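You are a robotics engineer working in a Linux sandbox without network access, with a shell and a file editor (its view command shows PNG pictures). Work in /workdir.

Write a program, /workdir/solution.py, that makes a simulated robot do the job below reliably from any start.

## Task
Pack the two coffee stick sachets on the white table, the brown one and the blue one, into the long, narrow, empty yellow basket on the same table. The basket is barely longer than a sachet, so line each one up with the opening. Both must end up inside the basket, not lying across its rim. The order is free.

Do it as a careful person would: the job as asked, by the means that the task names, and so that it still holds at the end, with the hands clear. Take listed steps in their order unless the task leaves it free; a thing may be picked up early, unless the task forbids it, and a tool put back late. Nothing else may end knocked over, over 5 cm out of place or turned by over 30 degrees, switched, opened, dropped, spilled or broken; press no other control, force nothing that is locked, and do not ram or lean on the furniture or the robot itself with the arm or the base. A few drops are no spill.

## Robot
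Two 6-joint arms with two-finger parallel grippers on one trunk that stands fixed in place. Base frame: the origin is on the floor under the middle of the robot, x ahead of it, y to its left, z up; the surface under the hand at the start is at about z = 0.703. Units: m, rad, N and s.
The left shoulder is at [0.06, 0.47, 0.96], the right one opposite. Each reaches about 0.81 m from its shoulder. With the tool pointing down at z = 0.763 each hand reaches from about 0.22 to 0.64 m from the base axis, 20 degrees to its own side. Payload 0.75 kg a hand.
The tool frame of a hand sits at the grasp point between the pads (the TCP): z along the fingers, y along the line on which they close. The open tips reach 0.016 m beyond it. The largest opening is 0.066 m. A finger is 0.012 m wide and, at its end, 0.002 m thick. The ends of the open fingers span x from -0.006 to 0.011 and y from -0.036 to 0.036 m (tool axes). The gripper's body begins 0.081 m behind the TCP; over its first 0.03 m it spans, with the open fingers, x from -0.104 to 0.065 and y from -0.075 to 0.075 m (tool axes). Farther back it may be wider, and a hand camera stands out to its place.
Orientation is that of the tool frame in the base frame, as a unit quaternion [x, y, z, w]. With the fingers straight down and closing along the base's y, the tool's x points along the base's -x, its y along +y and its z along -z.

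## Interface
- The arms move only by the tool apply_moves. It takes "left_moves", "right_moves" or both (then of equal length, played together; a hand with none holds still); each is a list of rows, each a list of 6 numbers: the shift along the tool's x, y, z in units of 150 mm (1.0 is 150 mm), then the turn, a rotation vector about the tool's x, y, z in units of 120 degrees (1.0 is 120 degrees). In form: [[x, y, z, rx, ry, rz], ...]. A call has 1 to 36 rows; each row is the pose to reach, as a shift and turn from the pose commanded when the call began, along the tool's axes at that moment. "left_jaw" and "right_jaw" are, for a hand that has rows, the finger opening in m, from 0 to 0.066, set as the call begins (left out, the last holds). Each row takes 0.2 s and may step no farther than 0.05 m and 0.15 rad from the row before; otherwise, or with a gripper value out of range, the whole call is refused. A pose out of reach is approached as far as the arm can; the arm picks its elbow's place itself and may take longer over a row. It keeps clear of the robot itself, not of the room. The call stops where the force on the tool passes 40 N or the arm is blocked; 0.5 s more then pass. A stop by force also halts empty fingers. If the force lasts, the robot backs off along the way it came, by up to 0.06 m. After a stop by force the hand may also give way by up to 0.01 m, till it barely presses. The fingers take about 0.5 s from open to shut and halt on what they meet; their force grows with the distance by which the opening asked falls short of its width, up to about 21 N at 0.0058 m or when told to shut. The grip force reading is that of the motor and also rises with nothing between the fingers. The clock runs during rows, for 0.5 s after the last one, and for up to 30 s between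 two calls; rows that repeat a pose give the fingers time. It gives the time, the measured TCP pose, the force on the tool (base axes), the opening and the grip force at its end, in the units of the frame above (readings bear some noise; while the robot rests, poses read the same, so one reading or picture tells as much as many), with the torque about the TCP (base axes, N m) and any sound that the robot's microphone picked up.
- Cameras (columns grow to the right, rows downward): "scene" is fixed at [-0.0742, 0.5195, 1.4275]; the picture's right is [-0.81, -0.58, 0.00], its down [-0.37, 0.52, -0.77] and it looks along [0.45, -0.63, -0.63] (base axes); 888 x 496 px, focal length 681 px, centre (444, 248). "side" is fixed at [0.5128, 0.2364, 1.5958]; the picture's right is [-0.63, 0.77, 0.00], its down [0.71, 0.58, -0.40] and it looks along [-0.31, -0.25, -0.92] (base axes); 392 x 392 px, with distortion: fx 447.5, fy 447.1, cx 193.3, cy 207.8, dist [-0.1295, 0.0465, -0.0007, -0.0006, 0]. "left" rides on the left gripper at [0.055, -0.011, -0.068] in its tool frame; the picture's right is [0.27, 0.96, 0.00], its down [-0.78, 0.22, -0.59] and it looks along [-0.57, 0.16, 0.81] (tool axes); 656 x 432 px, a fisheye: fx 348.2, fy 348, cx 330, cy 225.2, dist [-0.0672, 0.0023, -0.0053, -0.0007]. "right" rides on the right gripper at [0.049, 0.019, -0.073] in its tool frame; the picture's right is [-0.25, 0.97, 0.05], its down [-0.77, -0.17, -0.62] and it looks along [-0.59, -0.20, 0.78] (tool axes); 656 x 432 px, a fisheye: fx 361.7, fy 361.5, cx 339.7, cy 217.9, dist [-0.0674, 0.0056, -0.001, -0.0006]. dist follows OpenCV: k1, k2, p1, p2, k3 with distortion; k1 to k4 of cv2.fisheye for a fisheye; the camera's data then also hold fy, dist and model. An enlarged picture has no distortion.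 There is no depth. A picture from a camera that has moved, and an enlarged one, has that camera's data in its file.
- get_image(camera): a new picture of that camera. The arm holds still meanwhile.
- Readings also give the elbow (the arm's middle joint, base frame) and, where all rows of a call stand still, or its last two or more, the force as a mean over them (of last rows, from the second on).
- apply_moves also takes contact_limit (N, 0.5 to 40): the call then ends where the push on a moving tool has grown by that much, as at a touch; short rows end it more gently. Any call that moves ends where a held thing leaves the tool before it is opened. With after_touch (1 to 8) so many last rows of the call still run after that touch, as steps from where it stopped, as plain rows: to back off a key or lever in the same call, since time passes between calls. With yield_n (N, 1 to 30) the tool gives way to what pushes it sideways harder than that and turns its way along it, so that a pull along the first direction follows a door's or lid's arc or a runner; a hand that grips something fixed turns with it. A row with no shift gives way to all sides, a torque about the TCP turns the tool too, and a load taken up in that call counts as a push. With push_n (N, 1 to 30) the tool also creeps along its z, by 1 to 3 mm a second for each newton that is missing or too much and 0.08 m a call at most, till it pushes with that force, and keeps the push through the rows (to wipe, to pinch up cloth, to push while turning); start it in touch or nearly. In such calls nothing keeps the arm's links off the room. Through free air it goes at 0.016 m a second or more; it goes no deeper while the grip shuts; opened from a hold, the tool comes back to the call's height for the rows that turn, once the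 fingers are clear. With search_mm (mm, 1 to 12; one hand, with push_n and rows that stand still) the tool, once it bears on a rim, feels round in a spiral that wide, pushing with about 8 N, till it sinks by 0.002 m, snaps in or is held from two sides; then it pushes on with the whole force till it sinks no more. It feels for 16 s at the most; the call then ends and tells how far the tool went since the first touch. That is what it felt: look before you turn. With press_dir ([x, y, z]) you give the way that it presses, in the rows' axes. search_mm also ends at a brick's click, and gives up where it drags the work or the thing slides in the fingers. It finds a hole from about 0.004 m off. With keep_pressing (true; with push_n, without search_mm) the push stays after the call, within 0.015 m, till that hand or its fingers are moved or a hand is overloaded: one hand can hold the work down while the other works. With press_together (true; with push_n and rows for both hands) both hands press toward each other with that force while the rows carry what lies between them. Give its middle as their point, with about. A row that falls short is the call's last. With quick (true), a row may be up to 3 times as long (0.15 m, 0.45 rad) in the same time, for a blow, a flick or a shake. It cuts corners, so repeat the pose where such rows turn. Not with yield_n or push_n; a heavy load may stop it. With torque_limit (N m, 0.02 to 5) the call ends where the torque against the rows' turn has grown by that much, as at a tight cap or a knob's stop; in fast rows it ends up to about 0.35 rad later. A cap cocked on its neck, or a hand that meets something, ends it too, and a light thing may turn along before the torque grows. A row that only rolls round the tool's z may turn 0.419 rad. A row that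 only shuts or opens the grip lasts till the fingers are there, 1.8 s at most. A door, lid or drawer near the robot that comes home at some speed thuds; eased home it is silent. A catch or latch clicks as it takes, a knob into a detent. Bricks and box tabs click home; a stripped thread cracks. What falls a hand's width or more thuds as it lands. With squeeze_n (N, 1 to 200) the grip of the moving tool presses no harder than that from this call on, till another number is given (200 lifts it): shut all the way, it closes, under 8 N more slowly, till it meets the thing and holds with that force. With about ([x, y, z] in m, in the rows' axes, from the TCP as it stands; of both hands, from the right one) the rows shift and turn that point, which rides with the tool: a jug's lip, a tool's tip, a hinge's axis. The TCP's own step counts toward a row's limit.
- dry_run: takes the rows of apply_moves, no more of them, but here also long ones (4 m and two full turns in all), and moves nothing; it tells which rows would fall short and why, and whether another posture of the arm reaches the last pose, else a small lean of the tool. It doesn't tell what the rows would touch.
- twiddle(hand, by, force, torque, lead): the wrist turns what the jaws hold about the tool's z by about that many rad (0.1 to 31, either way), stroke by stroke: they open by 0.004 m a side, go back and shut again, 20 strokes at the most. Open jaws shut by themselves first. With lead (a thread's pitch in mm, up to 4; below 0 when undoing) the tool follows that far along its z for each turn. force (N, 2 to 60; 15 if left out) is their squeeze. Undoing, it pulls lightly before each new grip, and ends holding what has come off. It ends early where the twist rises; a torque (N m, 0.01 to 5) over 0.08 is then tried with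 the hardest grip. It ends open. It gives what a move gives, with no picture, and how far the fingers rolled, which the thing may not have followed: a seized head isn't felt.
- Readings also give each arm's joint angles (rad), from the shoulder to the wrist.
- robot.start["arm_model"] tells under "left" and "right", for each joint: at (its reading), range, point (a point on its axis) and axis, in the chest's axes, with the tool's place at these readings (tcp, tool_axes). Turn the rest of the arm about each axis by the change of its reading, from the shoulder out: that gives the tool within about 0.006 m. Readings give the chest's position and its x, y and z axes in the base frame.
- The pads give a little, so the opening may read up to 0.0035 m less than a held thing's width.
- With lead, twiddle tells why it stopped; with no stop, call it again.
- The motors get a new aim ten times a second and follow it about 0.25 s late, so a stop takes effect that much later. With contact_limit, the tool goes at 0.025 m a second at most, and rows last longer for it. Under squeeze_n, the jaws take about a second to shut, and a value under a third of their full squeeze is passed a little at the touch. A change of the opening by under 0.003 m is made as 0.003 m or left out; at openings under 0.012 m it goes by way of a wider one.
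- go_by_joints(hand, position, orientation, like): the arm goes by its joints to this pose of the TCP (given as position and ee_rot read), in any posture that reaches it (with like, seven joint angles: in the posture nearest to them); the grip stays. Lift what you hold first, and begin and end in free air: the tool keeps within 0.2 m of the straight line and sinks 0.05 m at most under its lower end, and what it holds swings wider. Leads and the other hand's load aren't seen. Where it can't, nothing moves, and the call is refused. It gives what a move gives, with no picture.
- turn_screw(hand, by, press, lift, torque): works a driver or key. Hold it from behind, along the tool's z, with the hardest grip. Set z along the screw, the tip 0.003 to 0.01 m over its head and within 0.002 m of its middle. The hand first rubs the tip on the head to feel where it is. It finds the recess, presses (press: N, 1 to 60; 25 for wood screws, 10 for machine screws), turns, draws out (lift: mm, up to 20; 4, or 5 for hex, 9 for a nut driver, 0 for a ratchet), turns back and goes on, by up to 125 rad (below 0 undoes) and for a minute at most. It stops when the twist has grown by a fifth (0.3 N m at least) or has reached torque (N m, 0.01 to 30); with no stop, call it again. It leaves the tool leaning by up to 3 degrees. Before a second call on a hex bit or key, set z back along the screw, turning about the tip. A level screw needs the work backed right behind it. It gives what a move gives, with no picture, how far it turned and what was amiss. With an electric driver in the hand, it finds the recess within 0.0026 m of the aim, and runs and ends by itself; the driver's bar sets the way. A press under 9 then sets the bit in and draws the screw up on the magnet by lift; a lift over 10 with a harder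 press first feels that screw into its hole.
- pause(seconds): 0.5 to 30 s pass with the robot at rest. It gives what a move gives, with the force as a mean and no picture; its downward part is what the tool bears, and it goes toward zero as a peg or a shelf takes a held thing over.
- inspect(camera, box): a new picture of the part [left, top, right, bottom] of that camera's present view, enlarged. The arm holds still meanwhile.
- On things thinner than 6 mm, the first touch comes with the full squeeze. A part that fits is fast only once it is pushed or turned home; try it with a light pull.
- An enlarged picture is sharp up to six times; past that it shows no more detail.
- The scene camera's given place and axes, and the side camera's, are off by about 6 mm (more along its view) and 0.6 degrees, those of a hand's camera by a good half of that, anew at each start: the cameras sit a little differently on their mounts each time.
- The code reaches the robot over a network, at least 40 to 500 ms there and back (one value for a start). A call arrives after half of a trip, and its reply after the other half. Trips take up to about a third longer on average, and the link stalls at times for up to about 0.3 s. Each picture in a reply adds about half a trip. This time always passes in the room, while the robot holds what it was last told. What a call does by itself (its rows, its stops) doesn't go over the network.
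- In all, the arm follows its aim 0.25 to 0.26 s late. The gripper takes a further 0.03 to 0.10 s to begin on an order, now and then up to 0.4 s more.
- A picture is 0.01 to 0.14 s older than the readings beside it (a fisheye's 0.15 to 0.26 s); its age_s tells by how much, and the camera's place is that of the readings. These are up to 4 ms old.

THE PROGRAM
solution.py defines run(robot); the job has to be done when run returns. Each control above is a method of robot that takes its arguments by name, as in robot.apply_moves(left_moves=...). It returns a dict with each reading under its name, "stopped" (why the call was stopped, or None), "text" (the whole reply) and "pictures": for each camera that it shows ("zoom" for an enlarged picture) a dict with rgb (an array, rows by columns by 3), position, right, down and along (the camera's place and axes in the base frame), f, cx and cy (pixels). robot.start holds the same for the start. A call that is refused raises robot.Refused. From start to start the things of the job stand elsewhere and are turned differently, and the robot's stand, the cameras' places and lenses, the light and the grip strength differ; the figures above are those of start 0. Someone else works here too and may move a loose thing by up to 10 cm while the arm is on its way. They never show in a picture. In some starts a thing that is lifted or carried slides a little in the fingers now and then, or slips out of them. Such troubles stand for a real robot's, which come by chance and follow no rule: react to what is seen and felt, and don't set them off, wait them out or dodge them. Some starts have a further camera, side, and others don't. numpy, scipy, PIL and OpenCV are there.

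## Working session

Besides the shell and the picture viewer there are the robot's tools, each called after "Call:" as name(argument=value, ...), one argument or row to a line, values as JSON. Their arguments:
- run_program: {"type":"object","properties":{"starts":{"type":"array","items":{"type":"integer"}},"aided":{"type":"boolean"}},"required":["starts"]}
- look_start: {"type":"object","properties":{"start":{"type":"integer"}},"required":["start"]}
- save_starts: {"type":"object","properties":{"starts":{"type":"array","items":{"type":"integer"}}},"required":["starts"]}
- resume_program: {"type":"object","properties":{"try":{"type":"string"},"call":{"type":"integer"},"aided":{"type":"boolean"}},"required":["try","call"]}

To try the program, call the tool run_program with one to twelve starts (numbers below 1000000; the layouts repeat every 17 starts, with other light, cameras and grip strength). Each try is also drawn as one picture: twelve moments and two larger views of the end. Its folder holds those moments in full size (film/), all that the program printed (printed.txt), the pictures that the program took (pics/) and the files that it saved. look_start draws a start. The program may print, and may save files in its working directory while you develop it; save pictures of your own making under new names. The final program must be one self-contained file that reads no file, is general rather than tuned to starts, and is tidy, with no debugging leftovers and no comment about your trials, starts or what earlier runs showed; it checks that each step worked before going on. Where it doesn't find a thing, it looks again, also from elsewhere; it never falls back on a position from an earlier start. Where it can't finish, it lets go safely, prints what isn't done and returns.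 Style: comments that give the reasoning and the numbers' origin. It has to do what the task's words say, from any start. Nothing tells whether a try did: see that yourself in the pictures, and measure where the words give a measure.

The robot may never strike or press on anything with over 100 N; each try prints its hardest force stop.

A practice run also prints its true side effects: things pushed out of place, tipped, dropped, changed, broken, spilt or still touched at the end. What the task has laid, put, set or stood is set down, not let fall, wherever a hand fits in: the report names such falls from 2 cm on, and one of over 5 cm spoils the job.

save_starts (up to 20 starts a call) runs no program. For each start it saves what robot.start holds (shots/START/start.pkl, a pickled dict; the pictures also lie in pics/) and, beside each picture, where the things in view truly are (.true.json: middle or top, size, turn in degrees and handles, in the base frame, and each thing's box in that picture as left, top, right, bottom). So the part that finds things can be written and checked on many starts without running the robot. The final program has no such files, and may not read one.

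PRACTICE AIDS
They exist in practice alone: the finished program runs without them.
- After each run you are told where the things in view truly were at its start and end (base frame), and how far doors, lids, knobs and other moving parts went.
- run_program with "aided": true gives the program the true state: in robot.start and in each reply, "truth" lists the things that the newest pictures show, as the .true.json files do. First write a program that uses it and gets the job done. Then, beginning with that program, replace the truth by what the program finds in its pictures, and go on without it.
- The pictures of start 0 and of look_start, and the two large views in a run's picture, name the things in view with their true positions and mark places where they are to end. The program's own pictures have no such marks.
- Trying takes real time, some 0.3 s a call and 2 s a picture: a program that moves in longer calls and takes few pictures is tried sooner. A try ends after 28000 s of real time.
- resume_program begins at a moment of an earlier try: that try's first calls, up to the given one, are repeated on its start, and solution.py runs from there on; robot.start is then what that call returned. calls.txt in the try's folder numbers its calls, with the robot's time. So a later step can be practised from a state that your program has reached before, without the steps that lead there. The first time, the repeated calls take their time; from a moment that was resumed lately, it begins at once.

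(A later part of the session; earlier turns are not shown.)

```bash
cd /workdir && cat dev/arm.py
```

```text
"""Pack the brown and the blue coffee sachet into the yellow basket.

The basket leaves a sachet about 3 mm at each end, while the hand's true pose
is off from its reading by up to a centimetre and several degrees. So all is
measured with the left hand's own camera, which sees the fingertips, the sachet
and the basket in one picture:

  Arm    moves an arm in straight lines and makes up for its joints' friction,
  View   finds coloured regions and their edges in one picture,
  Model  fits the things' outlines and the hand's errors to all views at once,
  Job    picks, inserts and checks, and looks again before each step.

Units are m, rad and N. Places are in the base frame unless said otherwise.
"""
from bisect import bisect
from itertools import islice, product

import cv2
import numpy as np
from scipy import ndimage
from scipy.spatial.transform import Rotation

UP = np.array([0.0, 0.0, 1.0])


class Setback(Exception):
    """A step did not work; the job backs off, looks again and goes on from what it sees."""


def unit(vectors):
    return vectors / np.linalg.norm(vectors, axis=-1, keepdims=True)


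def turn(vector):
    return cv2.Rodrigues(np.asarray(vector, float))[0]


def turn_vector(matrix):
    return Rotation.from_matrix(matrix).as_rotvec()


def hand_axes(yaw, pitch=0.0, roll=0.0):
    """Axes with z down and x at this yaw; pitch raises x, and roll swings z to the left."""
    return turn([0, 0, yaw]) @ np.diag([1.0, -1.0, -1.0]) @ turn([0, pitch, 0]) @ turn([roll, 0, 0])


class Arm:
    """One arm. p, R and q are the TCP's place, the tool's axes and the joint angles as read.

    A joint comes to rest short of its command by a sag plus a play whose sign is that of
    its last motion. Both are learnt while moving, and each command leads by their sum.
    """

    JOINTS = [0, 1, 3, 4, 5, 6]  # the third of the seven listed joints has no range
    # First guess of the play: friction over stiffness, about a centimetre at the tool in all.
    PLAY = np.array([0.003, 0.016, 0.007, 0.009, 0.005, 0.006])

    def __init__(self, robot, side):
        self.robot, self.side = robot, side
        model = robot.start["arm_model"][side]
        chest, axes = np.array(robot.start["chest position"]), np.array(robot.start["chest axes"])
        self.zero = np.array(model["at"])[self.JOINTS]
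        # The robot itself keeps about 0.03 rad off the ends of a range.
        self.low, self.high = (np.array(model["range"])[self.JOINTS] + [0.03, -0.03]).T
        self.points = np.array(model["point"])[self.JOINTS] @ axes + chest
        self.axes = unit(np.array(model["axis"])[self.JOINTS] @ axes)
        self.tcp = np.array(model["tcp"]) @ axes + chest
        self.tool = turn(turn_vector((np.array(model["tool_axes"]) @ axes).T))
        self.read(robot.start)
        self.command = self.q.copy()
        self.lag = np.stack([np.zeros(6), self.PLAY], 1)  # sag and play of each joint
        self.lag_cov = np.array([np.diag([play, play / 2]) ** 2 for play in self.PLAY])

    def forward(self, q):
        """The TCP's place, the tool's axes and the Jacobian at these joint angles."""
        R, shift, axes, points = np.eye(3), np.zeros(3), [], []
        for axis, point, angle in zip(self.axes, self.points, q - self.zero):
            axes.append(R @ axis)
            points.append(R @ point + shift)
            step = turn(axis * angle)
            R, shift = R @ step, shift + R @ (point - step @ point)
        p, axes = R @ self.tcp + shift, np.array(axes)
        return p, R @ self.tool, np.vstack([np.cross(axes, p - points).T, axes.T])

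    def inverse(self, p, R, q):
        """Joint angles near q for this pose, by damped Newton steps."""
        for _ in range(30):
            at, axes, jacobian = self.forward(q)
            miss = np.r_[p - at, turn_vector(R @ axes.T)]
            if np.abs(miss).max() < 1e-6:
                break
            step = np.linalg.solve(jacobian.T @ jacobian + 1e-5 * np.eye(6), jacobian.T @ miss)
            q = q + np.clip(step, -0.3, 0.3)
        return q

    def path(self, p, R, step=0.025, unwind=False):
        """Joint angles along the straight way to a pose, or None if it is out of reach.

        The last joint lacks 0.25 rad of a full turn, so half of that is forgiven.
        With unwind, which needs free air, it may roll the long way round.
        """
        swing = turn_vector(R @ self.R.T)
        count = int(max(np.linalg.norm(p - self.p) / step, np.linalg.norm(swing) / 0.12)) + 1
        parts, path = np.linspace(0, 1, count + 1), [self.q]
        for part in parts[1:]:
            path.append(self.inverse(self.p + part * (p - self.p), turn(part * swing) @ self.R, path[-1]))
        path = np.array(path)
        if unwind:
            path[:, 5] -= parts * 2 * np.pi * np.round(path[-1, 5] / (2 * np.pi))
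        allowed = np.clip(path, np.minimum(self.low, self.q), np.maximum(self.high, self.q))
        excess = np.abs(path - allowed).max(0)
        straight_wrist = path[1:, 4].min() < min(0.2, self.q[4])  # there its two roll axes fall together
        short = np.linalg.norm(self.forward(path[-1])[0] - p) > 0.001
        return None if excess[:5].max() > 0.03 or excess[5] > 0.15 or straight_wrist or short else allowed

    def shoulder_slack(self, p, R):
        """How far the shoulder could still go down at this pose; that limits the reach at table height."""
        shoulder, elbow, wrist = self.points[[1, 2, 4]]
        upper, fore, hand = np.linalg.norm([elbow - shoulder, wrist - elbow, self.tcp - wrist], axis=1)

        def upper_arm_angle(reach):  # from the vertical, by the law of cosines
            span = np.linalg.norm(reach)
            cosine = (upper ** 2 + span ** 2 - fore ** 2) / (2 * upper * span)
            return np.arccos(reach[2] / span) - np.arccos(cosine) if cosine < 0.975 else np.inf  # elbow stays bent

        change = upper_arm_angle(p - hand * R[:, 2] - shoulder) - upper_arm_angle(wrist - shoulder)
        return self.high[1] - self.zero[1] - change

    def reaches(self, p, R):
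        """Whether a pose is in reach; the robot also knows where the arm would meet its own body."""
        path = self.path(p, R, step=0.05, unwind=True) if self.shoulder_slack(p, R) > -0.02 else None
        if path is None:
            return False
        rows = self.rows(path[::-4][::-1])
        return "fall short" not in self.robot.dry_run(**{self.side + "_moves": rows})["text"]

    def rows(self, commands):
        """Commanded joint angles in the robot's terms: shift and turn from the last command, in its axes."""
        p0, R0, _ = self.forward(self.command)
        return [np.r_[R0.T @ (p - p0) / 0.15, turn_vector(R0.T @ R) / np.radians(120)].tolist()
                for p, R, _ in map(self.forward, commands)]

    def read(self, reply):
        self.p = np.array(reply[self.side + "_position"])
        self.R = Rotation.from_quat(reply[self.side + "_ee_rot"]).as_matrix()
        self.opening = reply[self.side + "_gripper_width"]
        # The joint readings are rounded more coarsely than the pose, so the pose refines them.
        self.q = self.inverse(self.p, self.R, np.array(reply[self.side + "_joint angles"])[self.JOINTS])

    def send(self, commands, **options):
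        """Play commanded joint angles, 36 rows to a call, and tell whether all were in reach."""
        in_reach = True
        for first in range(0, len(commands), 36):
            batch = commands[first:first + 36]
            try:
                reply = self.robot.apply_moves(**{self.side + "_moves": self.rows(batch)}, **options)
            except self.robot.Refused as refusal:
                raise Setback(f"a move was refused ({refusal})") from refusal
            self.read(reply)
            if reply["stopped"]:
                # The next rows count from where the arm stopped, so the sag is learnt anew.
                self.command = self.q.copy()
                self.lag_cov[:, 0, 0] += self.PLAY ** 2
                raise Setback(f"a move was stopped ({reply['stopped']})")
            self.command = batch[-1]
            in_reach &= "out of reach" not in reply["text"]
        return in_reach

    def move(self, p, R, step=0.025, unwind=False, may_touch=False):
        """Go straight to a pose, step metres a row. A touch must not be mistaken for friction."""
        path = self.path(p, R, step, unwind)
        if path is None:
            raise Setback("a pose is out of the arm's reach")
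        commands, lead = [self.command], self.command - self.q
        way, turned_at = np.zeros(6), self.q
        for a, b in zip(path, path[1:]):
            # A joint with under 0.6 mrad to go (0.3 mm at the tool) is left where it sticks.
            now = np.where(np.abs(b - a) * (len(path) - 1) > 0.0006, np.sign(b - a), way)
            way, turned_at = now, np.where(now != way, a, turned_at)
            lead = np.where(way != 0, self.lag[:, 0] + way * self.lag[:, 1], lead)
            # The first row only takes up the play, so that all joints set off together.
            for goal in np.clip(([a, b] if len(commands) == 1 else [b]) + lead, self.low, self.high):
                change = self.forward(commands[-1])[2] @ (goal - commands[-1])
                rows = int(max(np.linalg.norm(change[:3]) / 0.045, np.linalg.norm(change[3:]) / 0.135)) + 1
                commands += list(np.linspace(commands[-1], goal, rows + 1)[1:])  # 90 % of a row's limits
        # The last row is repeated: the arm and the pictures are each a quarter second late.
        if self.send(commands[1:] + commands[-1:]) and not may_touch:
            self.learn(way, way * (self.q - turned_at), np.linalg.norm((self.q - path[0])[:5]))

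    def learn(self, way, progress, travel):
        """One Kalman step for each joint's sag and play, which drift as the posture changes."""
        for j, (play, cov) in enumerate(zip(self.PLAY, self.lag_cov)):
            cov += np.diag([0.8 * play, 0.2 * play]) ** 2 * (min(travel, 1.0) + 0.02)
            if way[j]:
                signs = np.array([1.0, way[j]])
                surprise = self.command[j] - self.q[j] - signs @ self.lag[j]
                if progress[j] < 0.0005:  # still stuck, so it needs more lead than it has
                    surprise += way[j] * 0.15 * play
                gain = cov @ signs / (signs @ cov @ signs + 0.001 ** 2)
                self.lag[j] += gain * surprise
                cov -= np.outer(gain, signs @ cov)
        # The bounds keep a blocked arm from learning to push ever harder.
        self.lag = np.clip(self.lag, np.outer(self.PLAY, [-5, 0]), np.outer(self.PLAY, [5, 3]))

    def grip(self, opening, **options):
        """Set the fingers while the arm holds still; four rows cover the gripper's delay."""
        self.send([self.command] * 4, **{self.side + "_jaw": float(opening)}, **options)
```

```bash
cd /workdir && sed -n 1,290p dev/vis.py
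```

```text
# The things' proportions as the camera sees them, in sachet lengths. They come in
# matching sizes, and the length itself is measured at each start.
SACHET = np.array([1.0, 0.174, 0.058])
SACHET_BEVEL = 0.026
BASKET = np.array([1.094, 0.634, 0.513])  # outside
BASKET_CORNER, BASKET_FOOT = 0.106, 0.07  # radii of its upright edges and of its foot
PLATE_RIM = 0.19  # height of the plate's outline, in radii; the plate serves as a landmark
SACHETS = ("brown", "blue")

# The middle between the fingertips in the tool frame. The fingers toe in, so they pinch here.
PINCH = np.array([0.0033, 0.0, 0.016])

# Weights of red, green and blue under which each thing stands out from what is behind it.
CONTRAST = {"brown": (1, -1.2, 0.2), "blue": (-1, 0, 0.7), "basket": (0, 0.8, -1),
            "plate": (-1, 0, 1), "finger": (0, -1, 0)}


def ring(count):
    angles = (np.arange(count) + 0.5) * 2 * np.pi / count
    return np.stack([np.cos(angles), np.sin(angles), np.zeros(count)], 1)


def sachet_points():
    """Corners of a bevelled box of unit length, about its middle."""
    ball = np.vstack([ring(8) * np.cos(a) + UP * np.sin(a) for a in np.radians([-67.5, -22.5, 22.5, 67.5])])
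    ball /= np.abs(ball).max(0)
    return np.sign(ball) * (SACHET / 2 - SACHET_BEVEL) + ball * SACHET_BEVEL


def basket_points():
    """Two rings on the basket's rounded foot and one on its rim, about the middle of its base."""
    around = ring(24) / np.cos(np.pi / 24)
    wall = np.sign(around) * (BASKET / 2 - BASKET_CORNER) + around * BASKET_CORNER
    foot = [wall + BASKET_FOOT * (up * UP - inset * around) for inset, up in ((0.55, 0.06), (0.06, 0.55))]
    return np.vstack(foot + [wall + BASKET[2] * UP])


SACHET_POINTS, BASKET_POINTS = sachet_points(), basket_points()


def sachet_axes(values):
    """A sachet's length, width and thickness axes, from its x, y, z, yaw, pitch and roll."""
    return Rotation.from_euler("ZYX", values[3:6]).as_matrix()


def sachet_shape(values):
    return values[:3] + values[6] * SACHET_POINTS @ sachet_axes(values).T


def basket_shape(values):
    x, y, yaw, table, length = values
    return [x, y, table] + length * BASKET_POINTS @ turn(yaw * UP).T


def plate_shape(values):
    x, y, radius, table = values
    return [x, y, table + PLATE_RIM * radius] + radius * ring(90)


def finger_points(side, opening, heights):
    """Corners of a finger at these heights over its tip, in the tool frame.

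    It is a wedge; the tip's size and the faces' slopes are read off the hand camera's pictures.
    """
    return np.array([PINCH + [x, side * (opening / 2 + y), -h] for h in heights
                     for x in (0.005 + 0.2 * h, -0.005 - 0.37 * h) for y in (0.0015 + 0.447 * h, 0.1 * h)])


def outline(points):
    """The outline of convex points seen from the origin: its edges' ends, as indices, and outward normals."""
    middle = unit(unit(points).mean(0))
    across = unit(np.cross(middle, [0.0, 1.0, 0.0]))
    flat = points @ np.stack([across, np.cross(middle, across)], 1) / np.maximum(points @ middle, 1e-4)[:, None]
    first = cv2.convexHull((1000 * flat).astype(np.float32), returnPoints=False).ravel()
    second = np.roll(first, -1)
    normals = unit(np.cross(points[first], points[second]) + 1e-15)
    return first, second, normals * -np.sign(normals @ middle)[:, None]


def grow(mask, pixels):
    disc = cv2.getStructuringElement(cv2.MORPH_ELLIPSE, (2 * pixels + 1,) * 2)
    return cv2.dilate(mask.astype(np.uint8), disc) > 0


def filled(mask):
    """The convex hull of a mask."""
    hull = np.zeros(mask.shape, np.uint8)
    contours = cv2.findContours(mask.astype(np.uint8), cv2.RETR_EXTERNAL, cv2.CHAIN_APPROX_SIMPLE)[0]
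    if contours:
        cv2.fillConvexPoly(hull, cv2.convexHull(np.vstack(contours)), 1)
    return hull > 0


def despeckle(mask):
    return cv2.morphologyEx(mask.astype(np.uint8), cv2.MORPH_OPEN, np.ones((3, 3))) > 0


def blobs(mask, least):
    """The connected parts of a mask with at least so many pixels, the largest first."""
    _, labels, stats, _ = cv2.connectedComponentsWithStats(mask.astype(np.uint8))
    areas = stats[:, cv2.CC_STAT_AREA]
    return [labels == k for k in 1 + np.argsort(-areas[1:]) if areas[k] >= least]


def table_white(rgb):
    """The camera's colour cast: the warmest common hue among bright pixels (the plate is cooler)."""
    pixels = cv2.blur(rgb, (3, 3))[::3, ::3].reshape(-1, 3) + 1.0
    pixels = pixels[pixels.max(1) < 253]
    pixels = pixels[pixels.min(1) > 0.6 * np.percentile(pixels.min(1), 97)]
    cool = np.log(pixels[:, 2] / pixels[:, 0])
    counts, bins = np.histogram(cool, 70, (-0.35, 0.35))
    counts = ndimage.gaussian_filter1d(counts.astype(float), 1.0)
    peak = np.flatnonzero((counts == ndimage.maximum_filter1d(counts, 7)) & (counts >= 0.4 * counts.max()))[0]
    white = np.median(pixels[np.argsort(np.abs(cool - bins[peak:peak + 2].mean()))[:500]], axis=0)
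    return white / white.mean()


class View:
    """One picture of the hand's fisheye camera, with the joint angles and the opening it was taken at."""

    def __init__(self, picture, q, opening, white):
        self.q, self.opening = q, opening
        self.centre = np.array([picture["cx"], picture["cy"]])
        self.focal = np.array([picture["f"], picture.get("fy", picture["f"])])
        self.angles = np.linspace(0, 1.5, 600)  # the lens as a table: angle off the axis against radius
        self.radii = self.angles * np.polyval(np.r_[1, picture["dist"]][::-1], self.angles ** 2)
        self.image = cv2.GaussianBlur((picture["rgb"] / white).astype(np.float32), (0, 0), 0.8)
        red, green, blue = cv2.split(self.image)
        total = red + green + blue
        self.light = total / np.percentile(total, 95)  # 1 is the lit table
        # Hue as the excess of red and of blue over green; the added 60 calms the grain in the dark.
        r, b = (red - green) / (total + 60), (blue - green) / (total + 60)
        # Glare pales the blue sachet almost to the plate's tint, which differs from camera to camera.
        cool = blue - red
        tint = np.percentile(np.r_[10, cool[(cool > 10) & (b - r < 0.15) & (self.light > 0.3)]], 80)
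        # The wide limits take in glare and shade; a true region also has some vivid pixels.
        self.masks = {"brown": (r > 0.035) & (b > -1.3 * r) & (b < 0.1 * r),
                      "blue": (b - r > 0.15) & (r < -0.06) | (cool > max(tint, 18) + 16),
                      "basket": (b < -0.12) & (r > -0.07 * b) & (r < -0.6 * b),
                      "plate": (cool > max(8, tint / 2)) & (self.light > 0.3)}
        self.vivid = {"brown": r > 0.06, "blue": b - r > 0.11, "basket": b < -0.2, "plate": self.masks["plate"]}
        self.dark = (np.hypot(r, b) < 0.06) & (self.light < 0.4)
        self.pale = (np.hypot(r, b) < 0.13) & (self.light > 0.2)  # the table and the plate, also in shade
        self.tabletop = filled(sum(blobs(self.pale & (self.light > 0.3), 2000), np.zeros_like(self.pale)))
        rows, columns = np.indices(red.shape)
        # Edges mean nothing at the frame, or outside the lens's circle about 1 rad off the axis.
        self.blind = np.hypot(columns - self.centre[0], rows - self.centre[1]) > 0.96 * self.focal[0]
        self.blind[:4] = self.blind[-4:] = self.blind[:, :4] = self.blind[:, -4:] = True
        self.hidden = self.blind.copy()  # the model adds what the fingers hide
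        self.found = {}  # each thing's region
        self.sightings = []  # thing, rays to its edge points, their outward directions
        self.fitted = set()  # the things whose outline matches their edges
        self.slots, self.terms = None, []  # this view's unknowns and equations in the model

    def rays(self, pixels):
        flat = (pixels - self.centre) / self.focal
        radius = np.linalg.norm(flat, axis=1) + 1e-12
        angle = np.interp(radius, self.radii, self.angles)
        return np.column_stack([flat * (np.sin(angle) / radius)[:, None], np.cos(angle)])

    def pixels(self, points):
        aside = np.linalg.norm(points[:, :2], axis=1) + 1e-12
        radius = np.interp(np.arctan2(aside, points[:, 2]), self.angles, self.radii)
        return points[:, :2] * (radius / aside)[:, None] * self.focal + self.centre

    def cover(self, points):
        """The pixels that a convex body covers; the lens bends its edges, so each is drawn in pieces."""
        first, second, _ = outline(points)
        border = self.pixels(np.vstack([np.linspace(a, b, 8) for a, b in zip(points[first], points[second])]))
        blank = np.zeros(self.light.shape, np.uint8)
        return cv2.fillPoly(blank, [np.round(border * 16).astype(np.int32)], 1, shift=4) > 0

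    def edges(self, mask, kind, hidden):
        """Rays to a region's outer edge, to a fraction of a pixel, and their outward directions."""
        contours = cv2.findContours(mask.astype(np.uint8), cv2.RETR_EXTERNAL, cv2.CHAIN_APPROX_NONE)[0]
        spots = np.vstack(contours)[:, 0]
        rays = self.rays(spots)
        # All the things are convex: what lies over 4 px inside the hull is print, glare or a cover.
        spots = spots[(rays @ outline(rays)[2].T).max(1) * self.focal[0] > -4]
        spots = spots[~hidden[spots[:, 1], spots[:, 0]]][::3]
        soft = cv2.GaussianBlur(mask.astype(np.float32), (0, 0), 2.0)
        inward = [cv2.Sobel(soft, -1, *axis)[spots[:, 1], spots[:, 0]] for axis in ((1, 0), (0, 1))]
        out = unit(1e-9 - np.stack(inward, 1))
        # The true edge is where the thing's colour falls off fastest, whatever the mask's limits.
        steps = np.arange(-3.5, 3.6, 0.5)
        lines = spots[:, None] + steps[:, None] * out[:, None]
        colour = self.image @ np.float32(CONTRAST[kind])
        fall = -np.diff(ndimage.map_coordinates(colour, lines.T[::-1], order=1, mode="nearest").T)
        sharp = fall.max(1) > (1.2 if kind == "plate" else 2.0)  # grey levels a step; shadows are softer
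        fall, spots, out = fall[sharp], spots[sharp], out[sharp]
        weight = np.maximum(fall - fall.max(1, keepdims=True) / 2, 0)
        spots = spots + out * (weight @ (steps[1:] - 0.25) / weight.sum(1))[:, None]
        rays = self.rays(spots)
        return rays, unit(self.rays(spots + out) - rays)


class Thing:
    """A thing for as long as it stays put: shape(values[slots]) are its corners.

    They are in the tool frame if it rides with the hand, and else in the base frame.
    """

    def __init__(self, kind, slots, shape, in_hand=False):
        self.kind, self.slots, self.shape, self.in_hand = kind, np.asarray(slots, int), shape, in_hand


class Model:
    """A least-squares fit, to the edges in all views, of the things' poses and the hand's errors.

    Each unknown has a slot in one vector, an expected value and a spread. A thing that has
    moved gets new slots, so the older views still count for the sizes and the hand's errors.
    """

    def __init__(self, arm, picture):
        """The picture, taken at the arm's present reading, tells how the camera sits on the hand."""
        self.arm = arm
        self.values, self.expected, self.spread = np.zeros((3, 0))
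        self.mount_place = arm.R.T @ (picture["position"] - arm.p)
        camera_axes = np.stack([picture[axis] for axis in ("right", "down", "along")], 1)
        self.mount_axes = turn(turn_vector(arm.R.T @ camera_axes))
        # These spreads follow the robot's data: the mount is off by about 4 mm and 0.35 degrees,
        # and the hand by 2 to 6 degrees, shared among six joints and a turn of the tool.
        self.mount = self.unknowns(np.zeros(6), [0.004] * 3 + [0.006] * 3)
        self.offsets = self.unknowns(np.zeros(9), [0.01, 0.015, 0.015] + [0.04] * 3 + [0.03] * 3)
        # Rough first values of the table's height, the sachets' length and the plate's radius.
        self.table_slot, self.length_slot, self.radius_slot = self.unknowns([0.703, 0.12, 0.088], [0.02, 0.01, 0.01])
        self.views, self.things, self.held = [], {}, None

    @property
    def table(self):
        return self.values[self.table_slot]

    @property
    def length(self):
        return self.values[self.length_slot]

    @property
    def rim(self):
        return self.table + BASKET[2] * self.length

    def pose(self, kind):
        """Place and axes of a sachet's middle (in the tool frame if it is held), or of the basket's base."""
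        values = self.values[self.things[kind].slots]
        if kind == "basket":
            return np.r_[values[:2], self.table], turn(values[2] * UP)
        return values[:3], sachet_axes(values)

    def corners(self, thing):
        return thing.shape(self.values[thing.slots])

    def unknowns(self, expected, spread):
        slots = len(self.values) + np.arange(len(expected))
        self.values, self.expected = np.r_[self.values, expected], np.r_[self.expected, expected]
        self.spread = np.r_[self.spread, spread]
        return slots

    # -- the hand and its camera; a view's slots are mount (6), joints (6), tool (3), wobble (6)

    def hand(self, q, errors=None):
        """The tool's true pose at these joint readings, by default with the newest view's errors."""
        errors = self.values[self.views[-1].slots] if errors is None else errors
        p, R, _ = self.arm.forward(q + errors[6:12])
        return p + errors[15:18], turn(errors[18:]) @ R @ turn(errors[12:15])

    def reading_for(self, p, R):
        """The reading at which the tool truly has this pose; the errors are small, so three rounds do."""
        path = self.arm.path(p, R, unwind=True)
        q = self.arm.q if path is None else path[-1]
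        for _ in range(3):
            (read_p, read_R, _), (true_p, true_R) = self.arm.forward(q), self.hand(q)
            reading = read_p + p - true_p, R @ true_R.T @ read_R
            q = self.arm.inverse(*reading, q)
        return reading

    def camera(self, view, in_hand=False, errors=None):
        errors = self.values[view.slots] if errors is None else errors
        place, axes = self.mount_place + errors[:3], turn(errors[3:6]) @ self.mount_axes
        if in_hand:
            return place, axes
        p, R = self.hand(view.q, errors)
        return p + R @ place, R @ axes

    def seen_from(self, view, thing):
        place, axes = self.camera(view, thing.in_hand)
        return (self.corners(thing) - place) @ axes

    def cover(self, view, thing):
        return view.cover(self.seen_from(view, thing))
```

```bash
cd /workdir && sed -n 290,560p dev/vis.py; cat dev/dbg.py; cat dev/mk.sh dev/d.sh
```

```text
        return view.cover(self.seen_from(view, thing))

    def on_level(self, view, mask, height=0.02):
        """x and y at which the rays through a region meet the level so high over the table."""
        place, axes = self.camera(view)
        rays = view.rays(np.argwhere(mask)[::3, ::-1]) @ axes.T
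        reach = (self.table + height - place[2]) / np.minimum(rays[:, 2], -0.05)
        return (place + rays * reach[:, None])[:, :2].astype(np.float32)

    # -- the fit

    def misses(self, view, thing, rays, out):
        """How many pixels each edge point lies outside the outline, with the normal and the spot it is held to."""
        points = self.seen_from(view, thing)
        first, second, normals = outline(points)
        beyond = rays @ normals.T
        # A point may only belong to an edge that faces roughly its own way (within 53 degrees).
        edge = np.argmax(beyond - 10 * np.maximum(0.6 - out @ normals.T, 0), axis=1)
        a, b = (np.linalg.norm(np.cross(points[end[edge]], rays), axis=1) for end in (first, second))
        blend, rows = np.zeros((len(rays), len(points))), np.arange(len(rays))
        blend[rows, first[edge]], blend[rows, second[edge]] = b / (a + b), a / (a + b)
        return beyond[rows, edge] * view.focal[0], normals[edge], blend

    def nudged_cameras(self, view, in_hand=False):
        errors = self.values[view.slots]
        return [self.camera(view, in_hand, errors + nudge) for nudge in 1e-5 * np.eye(len(errors))]

    def slopes(self, view, thing, rays, out, cameras=()):
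        """The misses and their derivatives by the nudged cameras' unknowns and the thing's own."""
        miss, normals, blend = self.misses(view, thing, rays, out)
        own = self.values[thing.slots]
        place, axes = self.camera(view, thing.in_hand)
        spots = blend @ thing.shape(own)
        now = (spots - place) @ axes
        nudged = [(spots - p) @ R for p, R in cameras]
        nudged += [(blend @ thing.shape(own + nudge) - place) @ axes for nudge in 1e-5 * np.eye(len(own))]
        slopes = np.einsum("kij,ij->ik", now - np.array(nudged), normals / np.linalg.norm(now, axis=1)[:, None])
        return miss, slopes * view.focal[0] / 1e-5

    def linearise(self, view, tolerance):
        """Set up a view's normal equations; points that miss by over the tolerance (px) hardly count."""
        cameras = {in_hand: self.nudged_cameras(view, in_hand) for in_hand in (False, True)}
        view.terms = []
        for thing, rays, out in view.sightings:
            miss, slopes = self.slopes(view, thing, rays, out, cameras[thing.in_hand])
            # Neighbours err together, so each counts as 2 px off. A held sachet is so near that
            # its bevels, which mirror what is behind them, make its edges three times as vague.
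            vague = 3.0 if thing.in_hand and thing.kind in SACHETS else 1.0
            weight = 1 / (1 + (miss / tolerance / vague) ** 2) ** 2 / (2.0 * vague) ** 2
            # Blur and sheen move a whole outline in or out by up to a pixel; that mean is taken out.
            mean = weight @ slopes / (weight.sum() + 1 / (1.0 if thing.kind in SACHETS else 0.5) ** 2)
            weighted = (slopes - mean).T * weight
            slots = np.r_[view.slots, thing.slots]
            view.terms.append((slots, weighted @ slopes, weighted @ miss, self.values[slots]))

    def equations(self):
        matrix, pull = np.diag(self.spread ** -2.0), (self.values - self.expected) / self.spread ** 2
        for view in self.views:
            for slots, block, slope, linearised_at in view.terms:
                matrix[np.ix_(slots, slots)] += block
                pull[slots] += slope + block @ (self.values[slots] - linearised_at)
        return matrix, pull

    def solve(self):
        """Gauss-Newton steps with a narrowing tolerance. Old views keep their equations, to save time."""
        for tolerance in (40, 25, 15, 10, 6, 4, 3, 2.5, 2.5):
            self.linearise(self.views[-1], tolerance)
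            for view in self.views[-5:-1]:
                self.linearise(view, min(tolerance, 6))
            self.values = self.values - np.linalg.solve(*self.equations())

    def has_moved(self, view, thing, rays, out):
        """Whether more than stray edge points lie outside the outline by over three times its uncertainty."""
        miss, slopes = self.slopes(view, thing, rays, out, self.nudged_cameras(view))
        slots = np.r_[view.slots, thing.slots]
        cov = np.linalg.solve(self.equations()[0], np.eye(len(self.values))[:, slots])[slots]
        doubt = np.sqrt(np.einsum("ij,jk,ik->i", slopes, cov, slopes))
        return (miss > 3 * doubt + 2).sum() > 3 + 0.04 * len(miss)

    def new_thing(self, view, kind, hidden, rays, out):
        """Place a thing from one view: fit it alone from four headings and keep the best cover of its region."""
        mask = view.found[kind]
        (x, y), (a, b), angle = cv2.minAreaRect(self.on_level(view, mask, 0.045 if kind == "basket" else 0.02))
        yaw = (np.radians(angle) + (a > b) * np.pi / 2) % np.pi - np.pi / 2
        if kind == "plate":
            slots = self.unknowns([x, y], [0.05, 0.05])
            thing, heading = Thing(kind, np.r_[slots, self.radius_slot, self.table_slot], plate_shape), None
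        elif kind == "basket":
            slots = self.unknowns([x, y, yaw], [0.05, 0.05, 0.5])
            thing, heading = Thing(kind, np.r_[slots, self.table_slot, self.length_slot], basket_shape), slots[2]
        else:
            # On the plate or the table a sachet lies low and nearly flat; at the basket it may not.
            loose = "basket" in view.found and (grow(mask, 4) & view.found["basket"]).sum() > 200
            height, spread = (0.03, [0.03, 0.5, 0.4, 0.2]) if loose else (0.015, [0.008, 0.5, 0.1, 0.12])
            slots = self.unknowns([x, y, self.table + height, yaw, 0, 0], [0.04, 0.04] + spread)
            thing, heading = Thing(kind, np.r_[slots, self.length_slot], sachet_shape), slots[3]
        level = np.r_[slots[:2], slots[slots == heading]]
        guess, results = self.values[slots], []
        for eighth in range(1 if heading is None else 4):
            self.values[slots] = guess + (slots == heading) * eighth * np.pi / 4
            for tolerance in (60, 40, 30, 20, 15, 10, 10):
                miss, slopes = self.slopes(view, thing, rays, out)
                # Height and tilt stay as guessed until the outline is roughly in place.
                slopes = slopes[:, :len(slots)] * (np.isin(slots, level) | (tolerance < 30))
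                weighted = slopes.T / (1 + (miss / tolerance) ** 2) ** 2
                damping = np.diag((tolerance / self.spread[slots]) ** 2)
                self.values[slots] -= np.linalg.solve(weighted @ slopes + damping, weighted @ miss)
            cover = self.cover(view, thing)
            results.append(((mask & ~cover).sum() + (cover & ~mask & ~hidden).sum() / 2, self.values[slots]))
        self.values[slots] = min(results, key=lambda result: result[0])[1]
        self.expected[level] = self.values[level]
        return thing

    def take(self, kind, pose):
        """Enter a sachet as held at about this pose in the tool frame.

        The fingers centre it and line it up, but it can slide and swing between them.
        """
        x, _, z, _, pitch, roll = pose[:6]
        slots = self.unknowns([x, 0, z, 0, pitch, roll], [0.006, 0.001, 0.003, 0.04, 0.1, 0.08])
        self.things[kind] = Thing(kind, np.r_[slots, self.length_slot], sachet_shape, in_hand=True)
        self.held = kind

    def let_go(self):
        self.things.pop(self.held, None)
        self.held = None

    def loosen_basket(self):
        """Allow for a nudge too small to count as a move; the basket is light."""
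        slots = self.things["basket"].slots
        pose = self.unknowns(self.values[slots[:3]], [0.003, 0.003, 0.03])
        self.things["basket"] = Thing("basket", np.r_[pose, slots[3:]], basket_shape)

    def rides_on(self, view, rays, out):
        """Whether the held sachet, down at the basket, still shows within its outline, give or take 1 mm (4 px).

        It is dim there and its bevels mirror the walls, so it looks narrower and a new fit would be worse.
        """
        thing = self.things[self.held]
        strays = (self.misses(view, thing, rays, out)[0] > 4).sum() if len(rays) else 0
        p, R = self.hand(view.q)
        return ((p + self.corners(thing) @ R.T)[:, 2].min() < self.rim and strays <= 8
                and view.found[self.held][self.cover(view, thing)].mean() > 0.25)

    # -- finding things in a view

    @staticmethod
    def finger(side, opening, length):
        return Thing("finger", [], lambda _: finger_points(side, opening, (0, length)), in_hand=True)

    def sight_fingers(self, view):
        """The dark fingertips against a light ground tell how the camera truly sits on the hand."""
        dark = despeckle(view.dark)
        for side in (-1, 1):
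            near = grow(self.cover(view, self.finger(side, view.opening, 0.015)), 30)  # 30 px are 8 mm there
            for part in blobs(dark & near, 200)[:1]:
                rays, out = view.edges(part, "finger", grow(~near, 4))
                view.sightings.append((self.finger(side, view.opening, 0.05), rays, out))

    def find_region(self, view, kind, mask, least, span):
        """Gather a thing's blobs, those at its known place and the large ones first, up to this span."""
        known = self.cover(view, self.things[kind]) if kind in self.things else np.zeros_like(mask)
        ground = view.pale | np.any([view.masks[other] for other in view.masks if other != kind], 0)
        spots = np.zeros((0, 2), np.float32)
        for part in sorted(blobs(mask & ~view.blind, least), key=lambda part: -(part & known).sum()):
            own = self.on_level(view, part)
            if known[part].mean() < 0.3:
                # There are things of like colours on the shelf, on the floor and beside the table. So
                # away from its known place a blob must be in reach, on the table, and not in the dark.
                x, y = np.median(own, axis=0)
                if not (0.2 < x < 0.66 and -0.2 < y < 0.42) or view.tabletop[part].mean() < 0.5:
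                    continue
                around = grow(filled(part), 6) & ~filled(part) & (view.blind | ~view.hidden)
                if (around & ground).sum() <= 0.45 * around.sum() or view.vivid[kind][part].mean() < 0.1:
                    continue
                # The first blob may look half as large again, as it does when it lies high and near.
                size = np.sort(cv2.minAreaRect(np.vstack([spots, own]))[1])
                if np.any(size > np.multiply(span, 1 if len(spots) else 1.6)):
                    continue
            view.found[kind], spots = view.found.get(kind, False) | part, np.vstack([spots, own])

    def find_regions(self, view, sachets):
        hand = np.any([self.cover(view, self.finger(side, view.opening, 0.08)) for side in (-1, 1)], 0)
        view.hidden |= grow(hand, 7)
        if self.held:
            seat = self.cover(view, self.things[self.held])
            self.find_region(view, self.held, view.masks[self.held] & grow(seat, 60) & ~hand, 25, (0.04, 0.15))
            hand |= seat
        # The spans are the things' sizes with room for their sides as seen at a slant.
        self.find_region(view, "basket", despeckle(view.masks["basket"] & ~hand), 600, (0.2, 0.24))
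        self.find_region(view, "plate", despeckle(view.masks["plate"] & ~hand), 1500, (0.21, 0.22))
        for kind in set(sachets) - {self.held}:
            self.find_region(view, kind, view.masks[kind] & ~hand, 25, (0.04, 0.15))

    def add(self, view, sachets=SACHETS, fingers=False):
        """Find the things in a new view, note which have moved, and fit everything again."""
        # Each view has a wobble of its own: the hand's error changes a little with posture and load.
        wobble = self.unknowns(np.zeros(6), [0.001] * 3 + [0.008] * 3)
        view.slots = np.r_[self.mount, self.offsets, wobble]
        self.views.append(view)
        if fingers:
            self.sight_fingers(view)
            self.solve()
        self.find_regions(view, sachets)
        # Front to back: the held sachet, or the one that shows more, hides the edges of what follows.
        area = {kind: view.found[kind].sum() for kind in SACHETS if kind in view.found}
        order = sorted(area, key=lambda kind: (kind != self.held, -area[kind]))
        hidden = view.hidden
        for kind in order + [kind for kind in ("basket", "plate") if kind in view.found]:
            mask = view.found[kind] & ~hidden if kind == "plate" else view.found[kind]
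            # Slivers, as of a sachet under the other one, give no pose.
            least = 0.35 * area[order[0]] if kind in area and not self.held else 0
            rays, out = view.edges(mask, kind, grow(hidden, 1)) if mask.sum() > max(least, 400) else ([], [])
            if kind == self.held and self.rides_on(view, rays, out):
                view.fitted.add(kind)
            elif len(rays) >= 20:
                if kind == self.held:
                    self.take(kind, self.values[self.things[kind].slots])
                elif kind not in self.things or self.has_moved(view, self.things[kind], rays, out):
                    self.things[kind] = self.new_thing(view, kind, hidden, rays, out)
                view.sightings.append((self.things[kind], rays, out))
            hidden = hidden | grow(view.found[kind] | (kind == self.held and self.cover(view, self.things[kind])), 4)
        self.solve()
        for thing, rays, out in view.sightings:
            miss = self.misses(view, thing, rays, out)[0]
            if len(miss) and np.median(np.abs(miss)) < (5 if thing.in_hand else 2) and np.mean(miss > 5) < 0.1:
                view.fitted.add(thing.kind)
        view.sightings = [sighting for sighting in view.sightings if sighting[0].kind in view.fitted]

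    def covered_share(self, kind, other):
        """How much of a sachet's outline shows the other one's colour, in the last few views."""
        shares = []
        for view in self.views[-4:]:
            cover = self.cover(view, self.things[kind]) & ~view.hidden
            if other in view.found and cover.any():
                shares.append(view.found[other][cover].mean())
        return np.median(shares) if shares else 0.0

    def cooker_side(self, view):
        """The line y = a * x + b of the cooker's side, as (a, b), from a view from over the basket."""
        base, (place, axes) = self.pose("basket")[0], self.camera(view)
        light = np.where(view.hidden | grow(filled(view.found["basket"]), 4), np.nan, np.log(view.light + 0.02))
        y, x = np.meshgrid(-np.arange(0.044, 0.2, 0.002), np.arange(-0.07, 0.15, 0.002))

        def strip(slope):  # the table right of the basket, sheared so that lines of this slope run down it
            points = base + np.stack([x, y + slope * x, 0 * x], -1).reshape(-1, 3)
            spots = view.pixels((points - place) @ axes).T[::-1]
            return np.ma.masked_invalid(ndimage.map_coordinates(light, spots, order=1, cval=np.nan).reshape(x.shape))

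        # The cooker's edges add up best along their own direction.
        slope = max(np.arange(-0.14, 0.15, 0.02), key=lambda a: (np.diff(strip(a)).filled(0).sum(0) ** 2).sum())
        # It begins where the light is within a fifth of its darkest, and under a quarter of the table's.
        profile = np.ma.median(strip(slope), axis=0).filled(0)
        dark = np.r_[profile[:-1] < min(np.percentile(profile, 10) + 0.2, np.log(0.27)), True]
        return slope, base[1] + y[0, np.argmax(dark)] - slope * base[0]

_run=run; _add=Model.add; _go=Job.go; _grip=Arm.grip; _cg=Job.choose_grasp; _cb=Job.check_basket
LOG=open('dbg.txt','w'); REC=[None]
def say(*a): print(*a,file=LOG,flush=True)
def f(a,k=1e3,s='%.1f'): return ' '.join(s%x for x in np.ravel(a)*k)
def draw(m,v):
    im=np.clip(v.image,0,255).astype(np.uint8)[...,::-1].copy()
    for th,rays,out in v.every:
        P=m.seen_from(v,th); a,b,_=outline(P)
        B=np.vstack([np.linspace(x,y,8) for x,y in zip(P[a],P[b])])
        cv2.polylines(im,[np.round(v.pixels(B)*16).astype(np.int32)],True,(255,0,255),1,cv2.LINE_AA,4)
        for p,e in zip(v.pixels(rays),m.misses(v,th,rays,out)[0]): cv2.circle(im,tuple(np.round(p).astype(int).tolist()),1,(0,255,0) if abs(e)<1.5 else (0,0,255),-1)
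    cv2.putText(im,str(len(m.views)-1),(5,25),0,.9,(0,255,255),2)
    return im
import sys,time
def caller():
    fr=sys._getframe(2); n=[]
    while fr and fr.f_code.co_name not in('pack_one','run'): n.append(fr.f_code.co_name); fr=fr.f_back
    return '<'.join(x for x in n if x not in('look','look_at','cb'))[:24]
def add(m,v,*a,**k):
    old=dict(m.things); t=time.process_time(); _add(m,v,*a,**k); t=time.process_time()-t
    cv2.imwrite('v%02d.jpg'%(len(m.views)-1),draw(m,v))
    T=REC[0].log[-1][2].get('truth') or []
    o='V%d c%d %s fit=%s bad=%s new=%s'%(len(m.views)-1,len(REC[0].log)-1,caller(),','.join(sorted(k[:2] for k in v.fitted)),','.join(k[:2] for k in v.found if k not in v.fitted),','.join(k[:2] for k in old if old[k] is not m.things[k] and k!=m.held))
    S=[t for t in T if t['name']=='coffee stick']; B=[t for t in T if t['name']=='yellow basket']
    if m.held:
        x=m.values[m.things[m.held].slots]; o+=' held '+f(x[:3])+' | '+f(x[3:6],1,'%.2f'); p,R=m.hand(v.q); b,ax=m.pose('basket'); ax=ax if ax[0,0]>0 else ax@turn(np.pi*UP)
        rel=(p+R@x[:3]-b)@ax; o+=' rel '+f(rel)
        if S and B:
            b=np.r_[B[0]['centre'][:2],B[0]['foot_top_z'][0]]; s=min(S,key=lambda s:np.linalg.norm((s['centre']-b)@ax-rel))
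            o+=' true '+f((s['centre']-b)@ax)+' tilt %d dyaw %.0f'%(s['tilt'],(s['yaw']-B[0]['yaw'])%180-90)+' B '+f(b,1e3,'%.0f')+' t%d'%B[0]['tilt']
    else:
        for k in SACHETS:
            if k in v.fitted: x=m.values[m.things[k].slots]; o+=' %s '%k[:2]+f(x[:3]-m.table*UP,1e3,'%.0f')+' '+f(x[3:6],1,'%.2f')
        if S: o+=' true '+';'.join(f(np.array(s['centre'])-UP*REC[0].truth('yellow basket')[0]['foot_top_z'][0],1e3,'%.0f')+' t%d'%s['tilt'] for s in S)
    say(o+getattr(v,'note',''))
def go(j,p,R,**k):
    try: _go(j,p,R,**k)
    finally:
        P,Q=j.model.hand(j.arm.q)
        if k.get('step',1)<0.009 or np.linalg.norm(P-p)>0.005: say('   go',caller(),'z',f(p[2]-j.model.table),'err',f(P-p),'rot',f(np.linalg.norm(turn_vector(Q@R.T))),'q',f(j.arm.q[[1,4,5]],1,'%.2f'),'w',f(j.arm.opening),'OUT' if 'out of reach' in REC[0].log[-1][2]['text'] else '')
def grip(a,o,**k):
    _grip(a,o,**k)
    if o<0.06: say('   grip',f(o),'->',f(a.opening),REC[0].log[-1][2]['left_grasp_force'])
def cg(j,k):
    t=time.process_time(); g=_cg(j,k); say('GRASP',k,f(g[0],1,'%.2f'),g[1:],'cpu %.1f'%(time.process_time()-t),'L',f(j.model.length),wall(j)); return g
_hs=Model.rides_on
def hs(m,v,rays,out):
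    r=_hs(m,v,rays,out); v.note=' R%d/%.1f'%(len(rays),v.found[m.held][m.cover(v,m.things[m.held])].mean()) if r else ''; return r
Model.rides_on=hs
DEPTH=[0]
def hook(n):
    o=getattr(Model,n)
    def h(m,*a):
        if not DEPTH[0]: DBG.append((n,len(REC[0].log)-1,(a[0].q,a[0].opening)+a[1:] if n=='add' else a))
        DEPTH[0]+=1
        try: return o(m,*a)
        finally: DEPTH[0]-=1
    setattr(Model,n,h)
for n in('add','take','let_go','loosen_basket'): hook(n)
_add=Model.add
_solve=Model.solve
def solve(m): _solve(m); m.views[-1].every=list(m.views[-1].sightings)
Model.solve=solve
def wall(j):
    b=j.model.pose('basket')[0]; o='wall %.0f'%(1e3*(b[1]-np.polyval(j.cooker,b[0]))); B=REC[0].truth('yellow basket'); c=REC[0].truth('green noodle cooker')
    if B and c: B=B[0]['centre']; c=c[0]; o+='/%.0f'%(1e3*(B[1]-c['centre'][1]-c['size'][0]/2-(B[0]-c['centre'][0])*np.radians(c['yaw']+90)))
    return o
_pr=Job.plan_insertion
def pr(j):
    t=time.process_time(); r=_pr(j); say('   plan lean %.2f'%r[0][0],' '.join('%.2f@%.0f'%(s[1],1e3*(s[2]-j.model.table)) for s in r[1:]),wall(j),'cpu %.1f'%(time.process_time()-t))
    return r
Job.plan_insertion=pr
def cb(j):
    _cb(j); say('PACKED',j.packed)
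Model.add=add; Job.go=go; Arm.grip=grip; Job.choose_grasp=cg; Job.check_basket=cb
def sinit(s,msg): Exception.__init__(s,msg); say('SETBACK',msg)
Setback.__init__=sinit
def run(robot):
    r=REC[0]=Rec(robot)
    try: _run(r)
    finally: r.save()
cd /workdir/dev
if [ "$1" = final ]; then cat arm.py vis.py job.py > ../solution.py; else cat arm.py vis.py job.py rec.py dbg.py $1 > ../solution.py; fi
python -m py_compile ../solution.py; rm -rf ../__pycache__
# usage: d.sh run [from] [to]
grep -v -E 'creep<|survey|study' /workdir/runs/$1/dbg.txt | sed -e 's/look_while_inserting<pla/lwi/' -e 's/ bad= / /' -e 's/ new= / /' -e 's/rot [0-9.]* //' | sed -n "${2:-1},${3:-999}p" | cut -c1-190
```

View /workdir/start0/pics/000_scene.png

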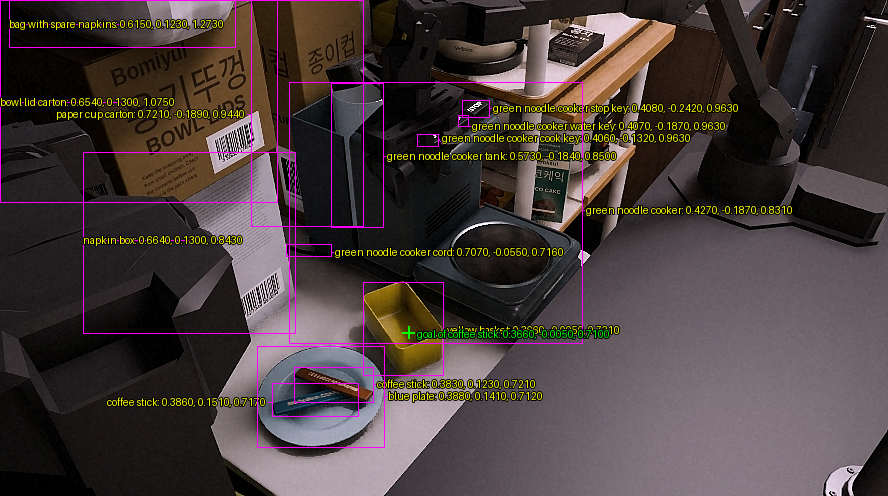

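```bash
cd /workdir && ls runs | tail -12; cat dev/t14.py; cat dev/rp.py; cat dev/ed.py; ls runs/011*
```

```text
007_start0
008_start0
009_start1
009_start8
010_start0
010_start1
010_start11
010_start5
011_start15
011_start16
011_start5
011_start6
from rp import *
exec(open('job.py').read(),G.__dict__)
for m,v in replay(sys.argv[1]):
    if len(m.views)==2: cv=v
    if len(m.views)==7: break
j=G.Job(Fake(m.st)); j.model=m; j.arm=m.arm; j.arm.q=v.q; j.arm.p,j.arm.R,_=j.arm.forward(v.q); j.cooker=m.cooker_side(cv); b=m.pose('basket')[0]
print(b,m.length,m.rim-m.table,'wall',b[1]-np.polyval(j.cooker,b[0]),j.cooker,m.values[m.offsets],m.hand(v.q)[0]-j.arm.p,j.arm.high)

a=j.arm; sh,el,wr=a.points[[1,2,4]]; print(np.linalg.norm([el-sh,wr-el,a.tcp-wr],axis=1),sh,a.low,a.zero)
for off,rake in((0,.15),(-0.015,0.15),(-0.015,0.3),(-0.03,0.15)):
    h=(G.PINCH+(G.SACHET_POINTS*m.length-[off,0,0.004])@G.turn([0,rake,0]),rake)
    for lean in(.3,.4,.5,.6):
        H=[H for H in np.arange(0.01,0.09,0.001) if j.basket_pose(h,lean,0.05,m.table+H)[2]>0.0015][0]
        p,R,sp=j.basket_pose(h,lean,0.05,m.table+H); P,Q=m.reading_for(p,R); tp,tR=m.hand(a.q); B=p+G.BODY@R.T
        print(off,rake,lean,'H %.0f'%(H*1e3),'span %.3f %.3f'%(np.linalg.norm(P-np.linalg.norm(a.tcp-wr)*Q[:,2]-sh),np.linalg.norm(p+a.p-tp-np.linalg.norm(a.tcp-wr)*(R@tR.T@a.R)[:,2]-sh)),a.inverse(P,Q,a.q),'cooker %.3f'%(B[:,1]-np.polyval(j.cooker,B[:,0])).min())
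"""replay a run's model events with the current vision code"""
from off import *
import os,tempfile
class Rp:
    class Refused(Exception): pass
    def __init__(s,L): s.L=L; s.i=0; s.start=L[0][2]
    def __getattr__(s,n):
        def f(**k):
            s.i+=1; assert s.L[s.i][0]==n,(s.i,n,s.L[s.i][0]); return s.L[s.i][2]
        return f
def events(run):
    L=pickle.load(open(run+'/log.pkl','rb')); E=pickle.load(open(run+'/dbg.pkl','rb'))
    if not E:
        src=open(run+'/solution.py').read(); src=src[:src.index('\nimport pickle')]; M=types.ModuleType('M'); exec(src,M.__dict__); r=Rp(L); depth=[0]
        def hook(n):
            o=getattr(M.Model,n)
            def f(m,*a):
                if not depth[0]: E.append((n,r.i,(a[0].q,a[0].opening)+a[1:] if n=='add' else a))
                depth[0]+=1
                try: return o(m,*a)
                finally: depth[0]-=1
            setattr(M.Model,n,f)
        for n in('add','take','let_go'): hook(n)
        M.print=lambda *a:None
        M.run(r); pickle.dump(E,open('/tmp/ev_'+os.path.basename(run),'wb'))
    return L,E
def replay(run):
    run='/workdir/runs/'+run; c='/tmp/ev_'+os.path.basename(run)
    L,E=(pickle.load(open(run+'/log.pkl','rb')),pickle.load(open(c,'rb'))) if os.path.exists(c) else events(run)
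    st=L[0][2]; arm=G.Arm(Fake(st),'left'); m=G.Model(arm,st['pictures']['left']); w=None; m.st=st
    for n,i,a in E:
        if n!='add': getattr(m,n)(*a); continue
        p=L[i][2]['pictures']['left']; w=G.table_white(p['rgb']) if w is None else w
        v=G.View(p,a[0],a[1],w); v.T=L[i][2].get('truth') or []; v.all=[t for _,_,r in L[i::-1] for t in r.get('truth',[])]; old=dict(m.things); m.add(v,*a[2:]); v.new=[k for k in old if old[k] is not m.things[k]]
        yield m,v
def sub(f,*pairs):
    f='/workdir/dev/'+f; s=open(f).read()
    for a,b in zip(pairs[::2],pairs[1::2]):
        if isinstance(a,tuple):
            i=s.index(a[0]); j=s.index(a[1],i) if a[1] else len(s); s=s[:i]+b+s[j:]
        else:
            assert s.count(a)==1,(s.count(a),a); s=s.replace(a,b)
    open(f,'w').write(s)
runs/011_start15:
calls.txt
dbg.pkl
dbg.txt
film
film.png
log.pkl
pics
printed.txt
solution.py
v00.jpg
v01.jpg
v02.jpg
v03.jpg
v04.jpg
v05.jpg
v06.jpg
v07.jpg
v08.jpg
v09.jpg
v10.jpg
v11.jpg
v12.jpg
v13.jpg
v14.jpg
v15.jpg
v16.jpg
v17.jpg
v18.jpg
v19.jpg
v20.jpg
v21.jpg
v22.jpg
v23.jpg
v24.jpg
v25.jpg
v26.jpg
v27.jpg
v28.jpg
v29.jpg
v30.jpg
v31.jpg
v32.jpg
v33.jpg
v34.jpg
v35.jpg
v36.jpg
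v37.jpg
v38.jpg
v39.jpg
v40.jpg
v41.jpg
v42.jpg
v43.jpg
v44.jpg
v45.jpg
v46.jpg
v47.jpg
v48.jpg
v49.jpg
v50.jpg
v51.jpg
v52.jpg
v53.jpg
v54.jpg
v55.jpg
v56.jpg
v57.jpg
v58.jpg
v59.jpg
v60.jpg
v61.jpg
v62.jpg
v63.jpg
v64.jpg
v65.jpg
v66.jpg

runs/011_start16:
calls.txt
dbg.pkl
dbg.txt
film
film.png
log.pkl
pics
printed.txt
solution.py
v00.jpg
v01.jpg
v02.jpg
v03.jpg
v04.jpg
v05.jpg
v06.jpg
v07.jpg
v08.jpg
v09.jpg
v10.jpg
v11.jpg
v12.jpg
v13.jpg
v14.jpg
v15.jpg
v16.jpg
v17.jpg
v18.jpg
v19.jpg
v20.jpg
v21.jpg
v22.jpg
v23.jpg
v24.jpg
v25.jpg
v26.jpg
v27.jpg
v28.jpg
v29.jpg
v30.jpg
v31.jpg
v32.jpg

runs/011_start5:
calls.txt
dbg.pkl
dbg.txt
film
film.png
log.pkl
pics
printed.txt
solution.py
v00.jpg
v01.jpg
v02.jpg
v03.jpg
v04.jpg
v05.jpg
v06.jpg
v07.jpg
v08.jpg
v09.jpg
v10.jpg
v11.jpg
v12.jpg
v13.jpg
v14.jpg
v15.jpg
v16.jpg
v17.jpg
v18.jpg
v19.jpg
v20.jpg
v21.jpg
v22.jpg
v23.jpg

runs/011_start6:
calls.txt
dbg.pkl
dbg.txt
film
film.png
log.pkl
pics
printed.txt
solution.py
v00.jpg
v01.jpg
v02.jpg
v03.jpg
v04.jpg
v05.jpg
v06.jpg
v07.jpg
v08.jpg
v09.jpg
v10.jpg
v11.jpg
v12.jpg
v13.jpg
v14.jpg
v15.jpg
v16.jpg
v17.jpg
v18.jpg
v19.jpg
v20.jpg
v21.jpg
v22.jpg
v23.jpg
v24.jpg
v25.jpg
v26.jpg
v27.jpg
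v28.jpg
v29.jpg
v30.jpg
v31.jpg
v32.jpg
v33.jpg
v34.jpg
v35.jpg
v36.jpg
v37.jpg
```

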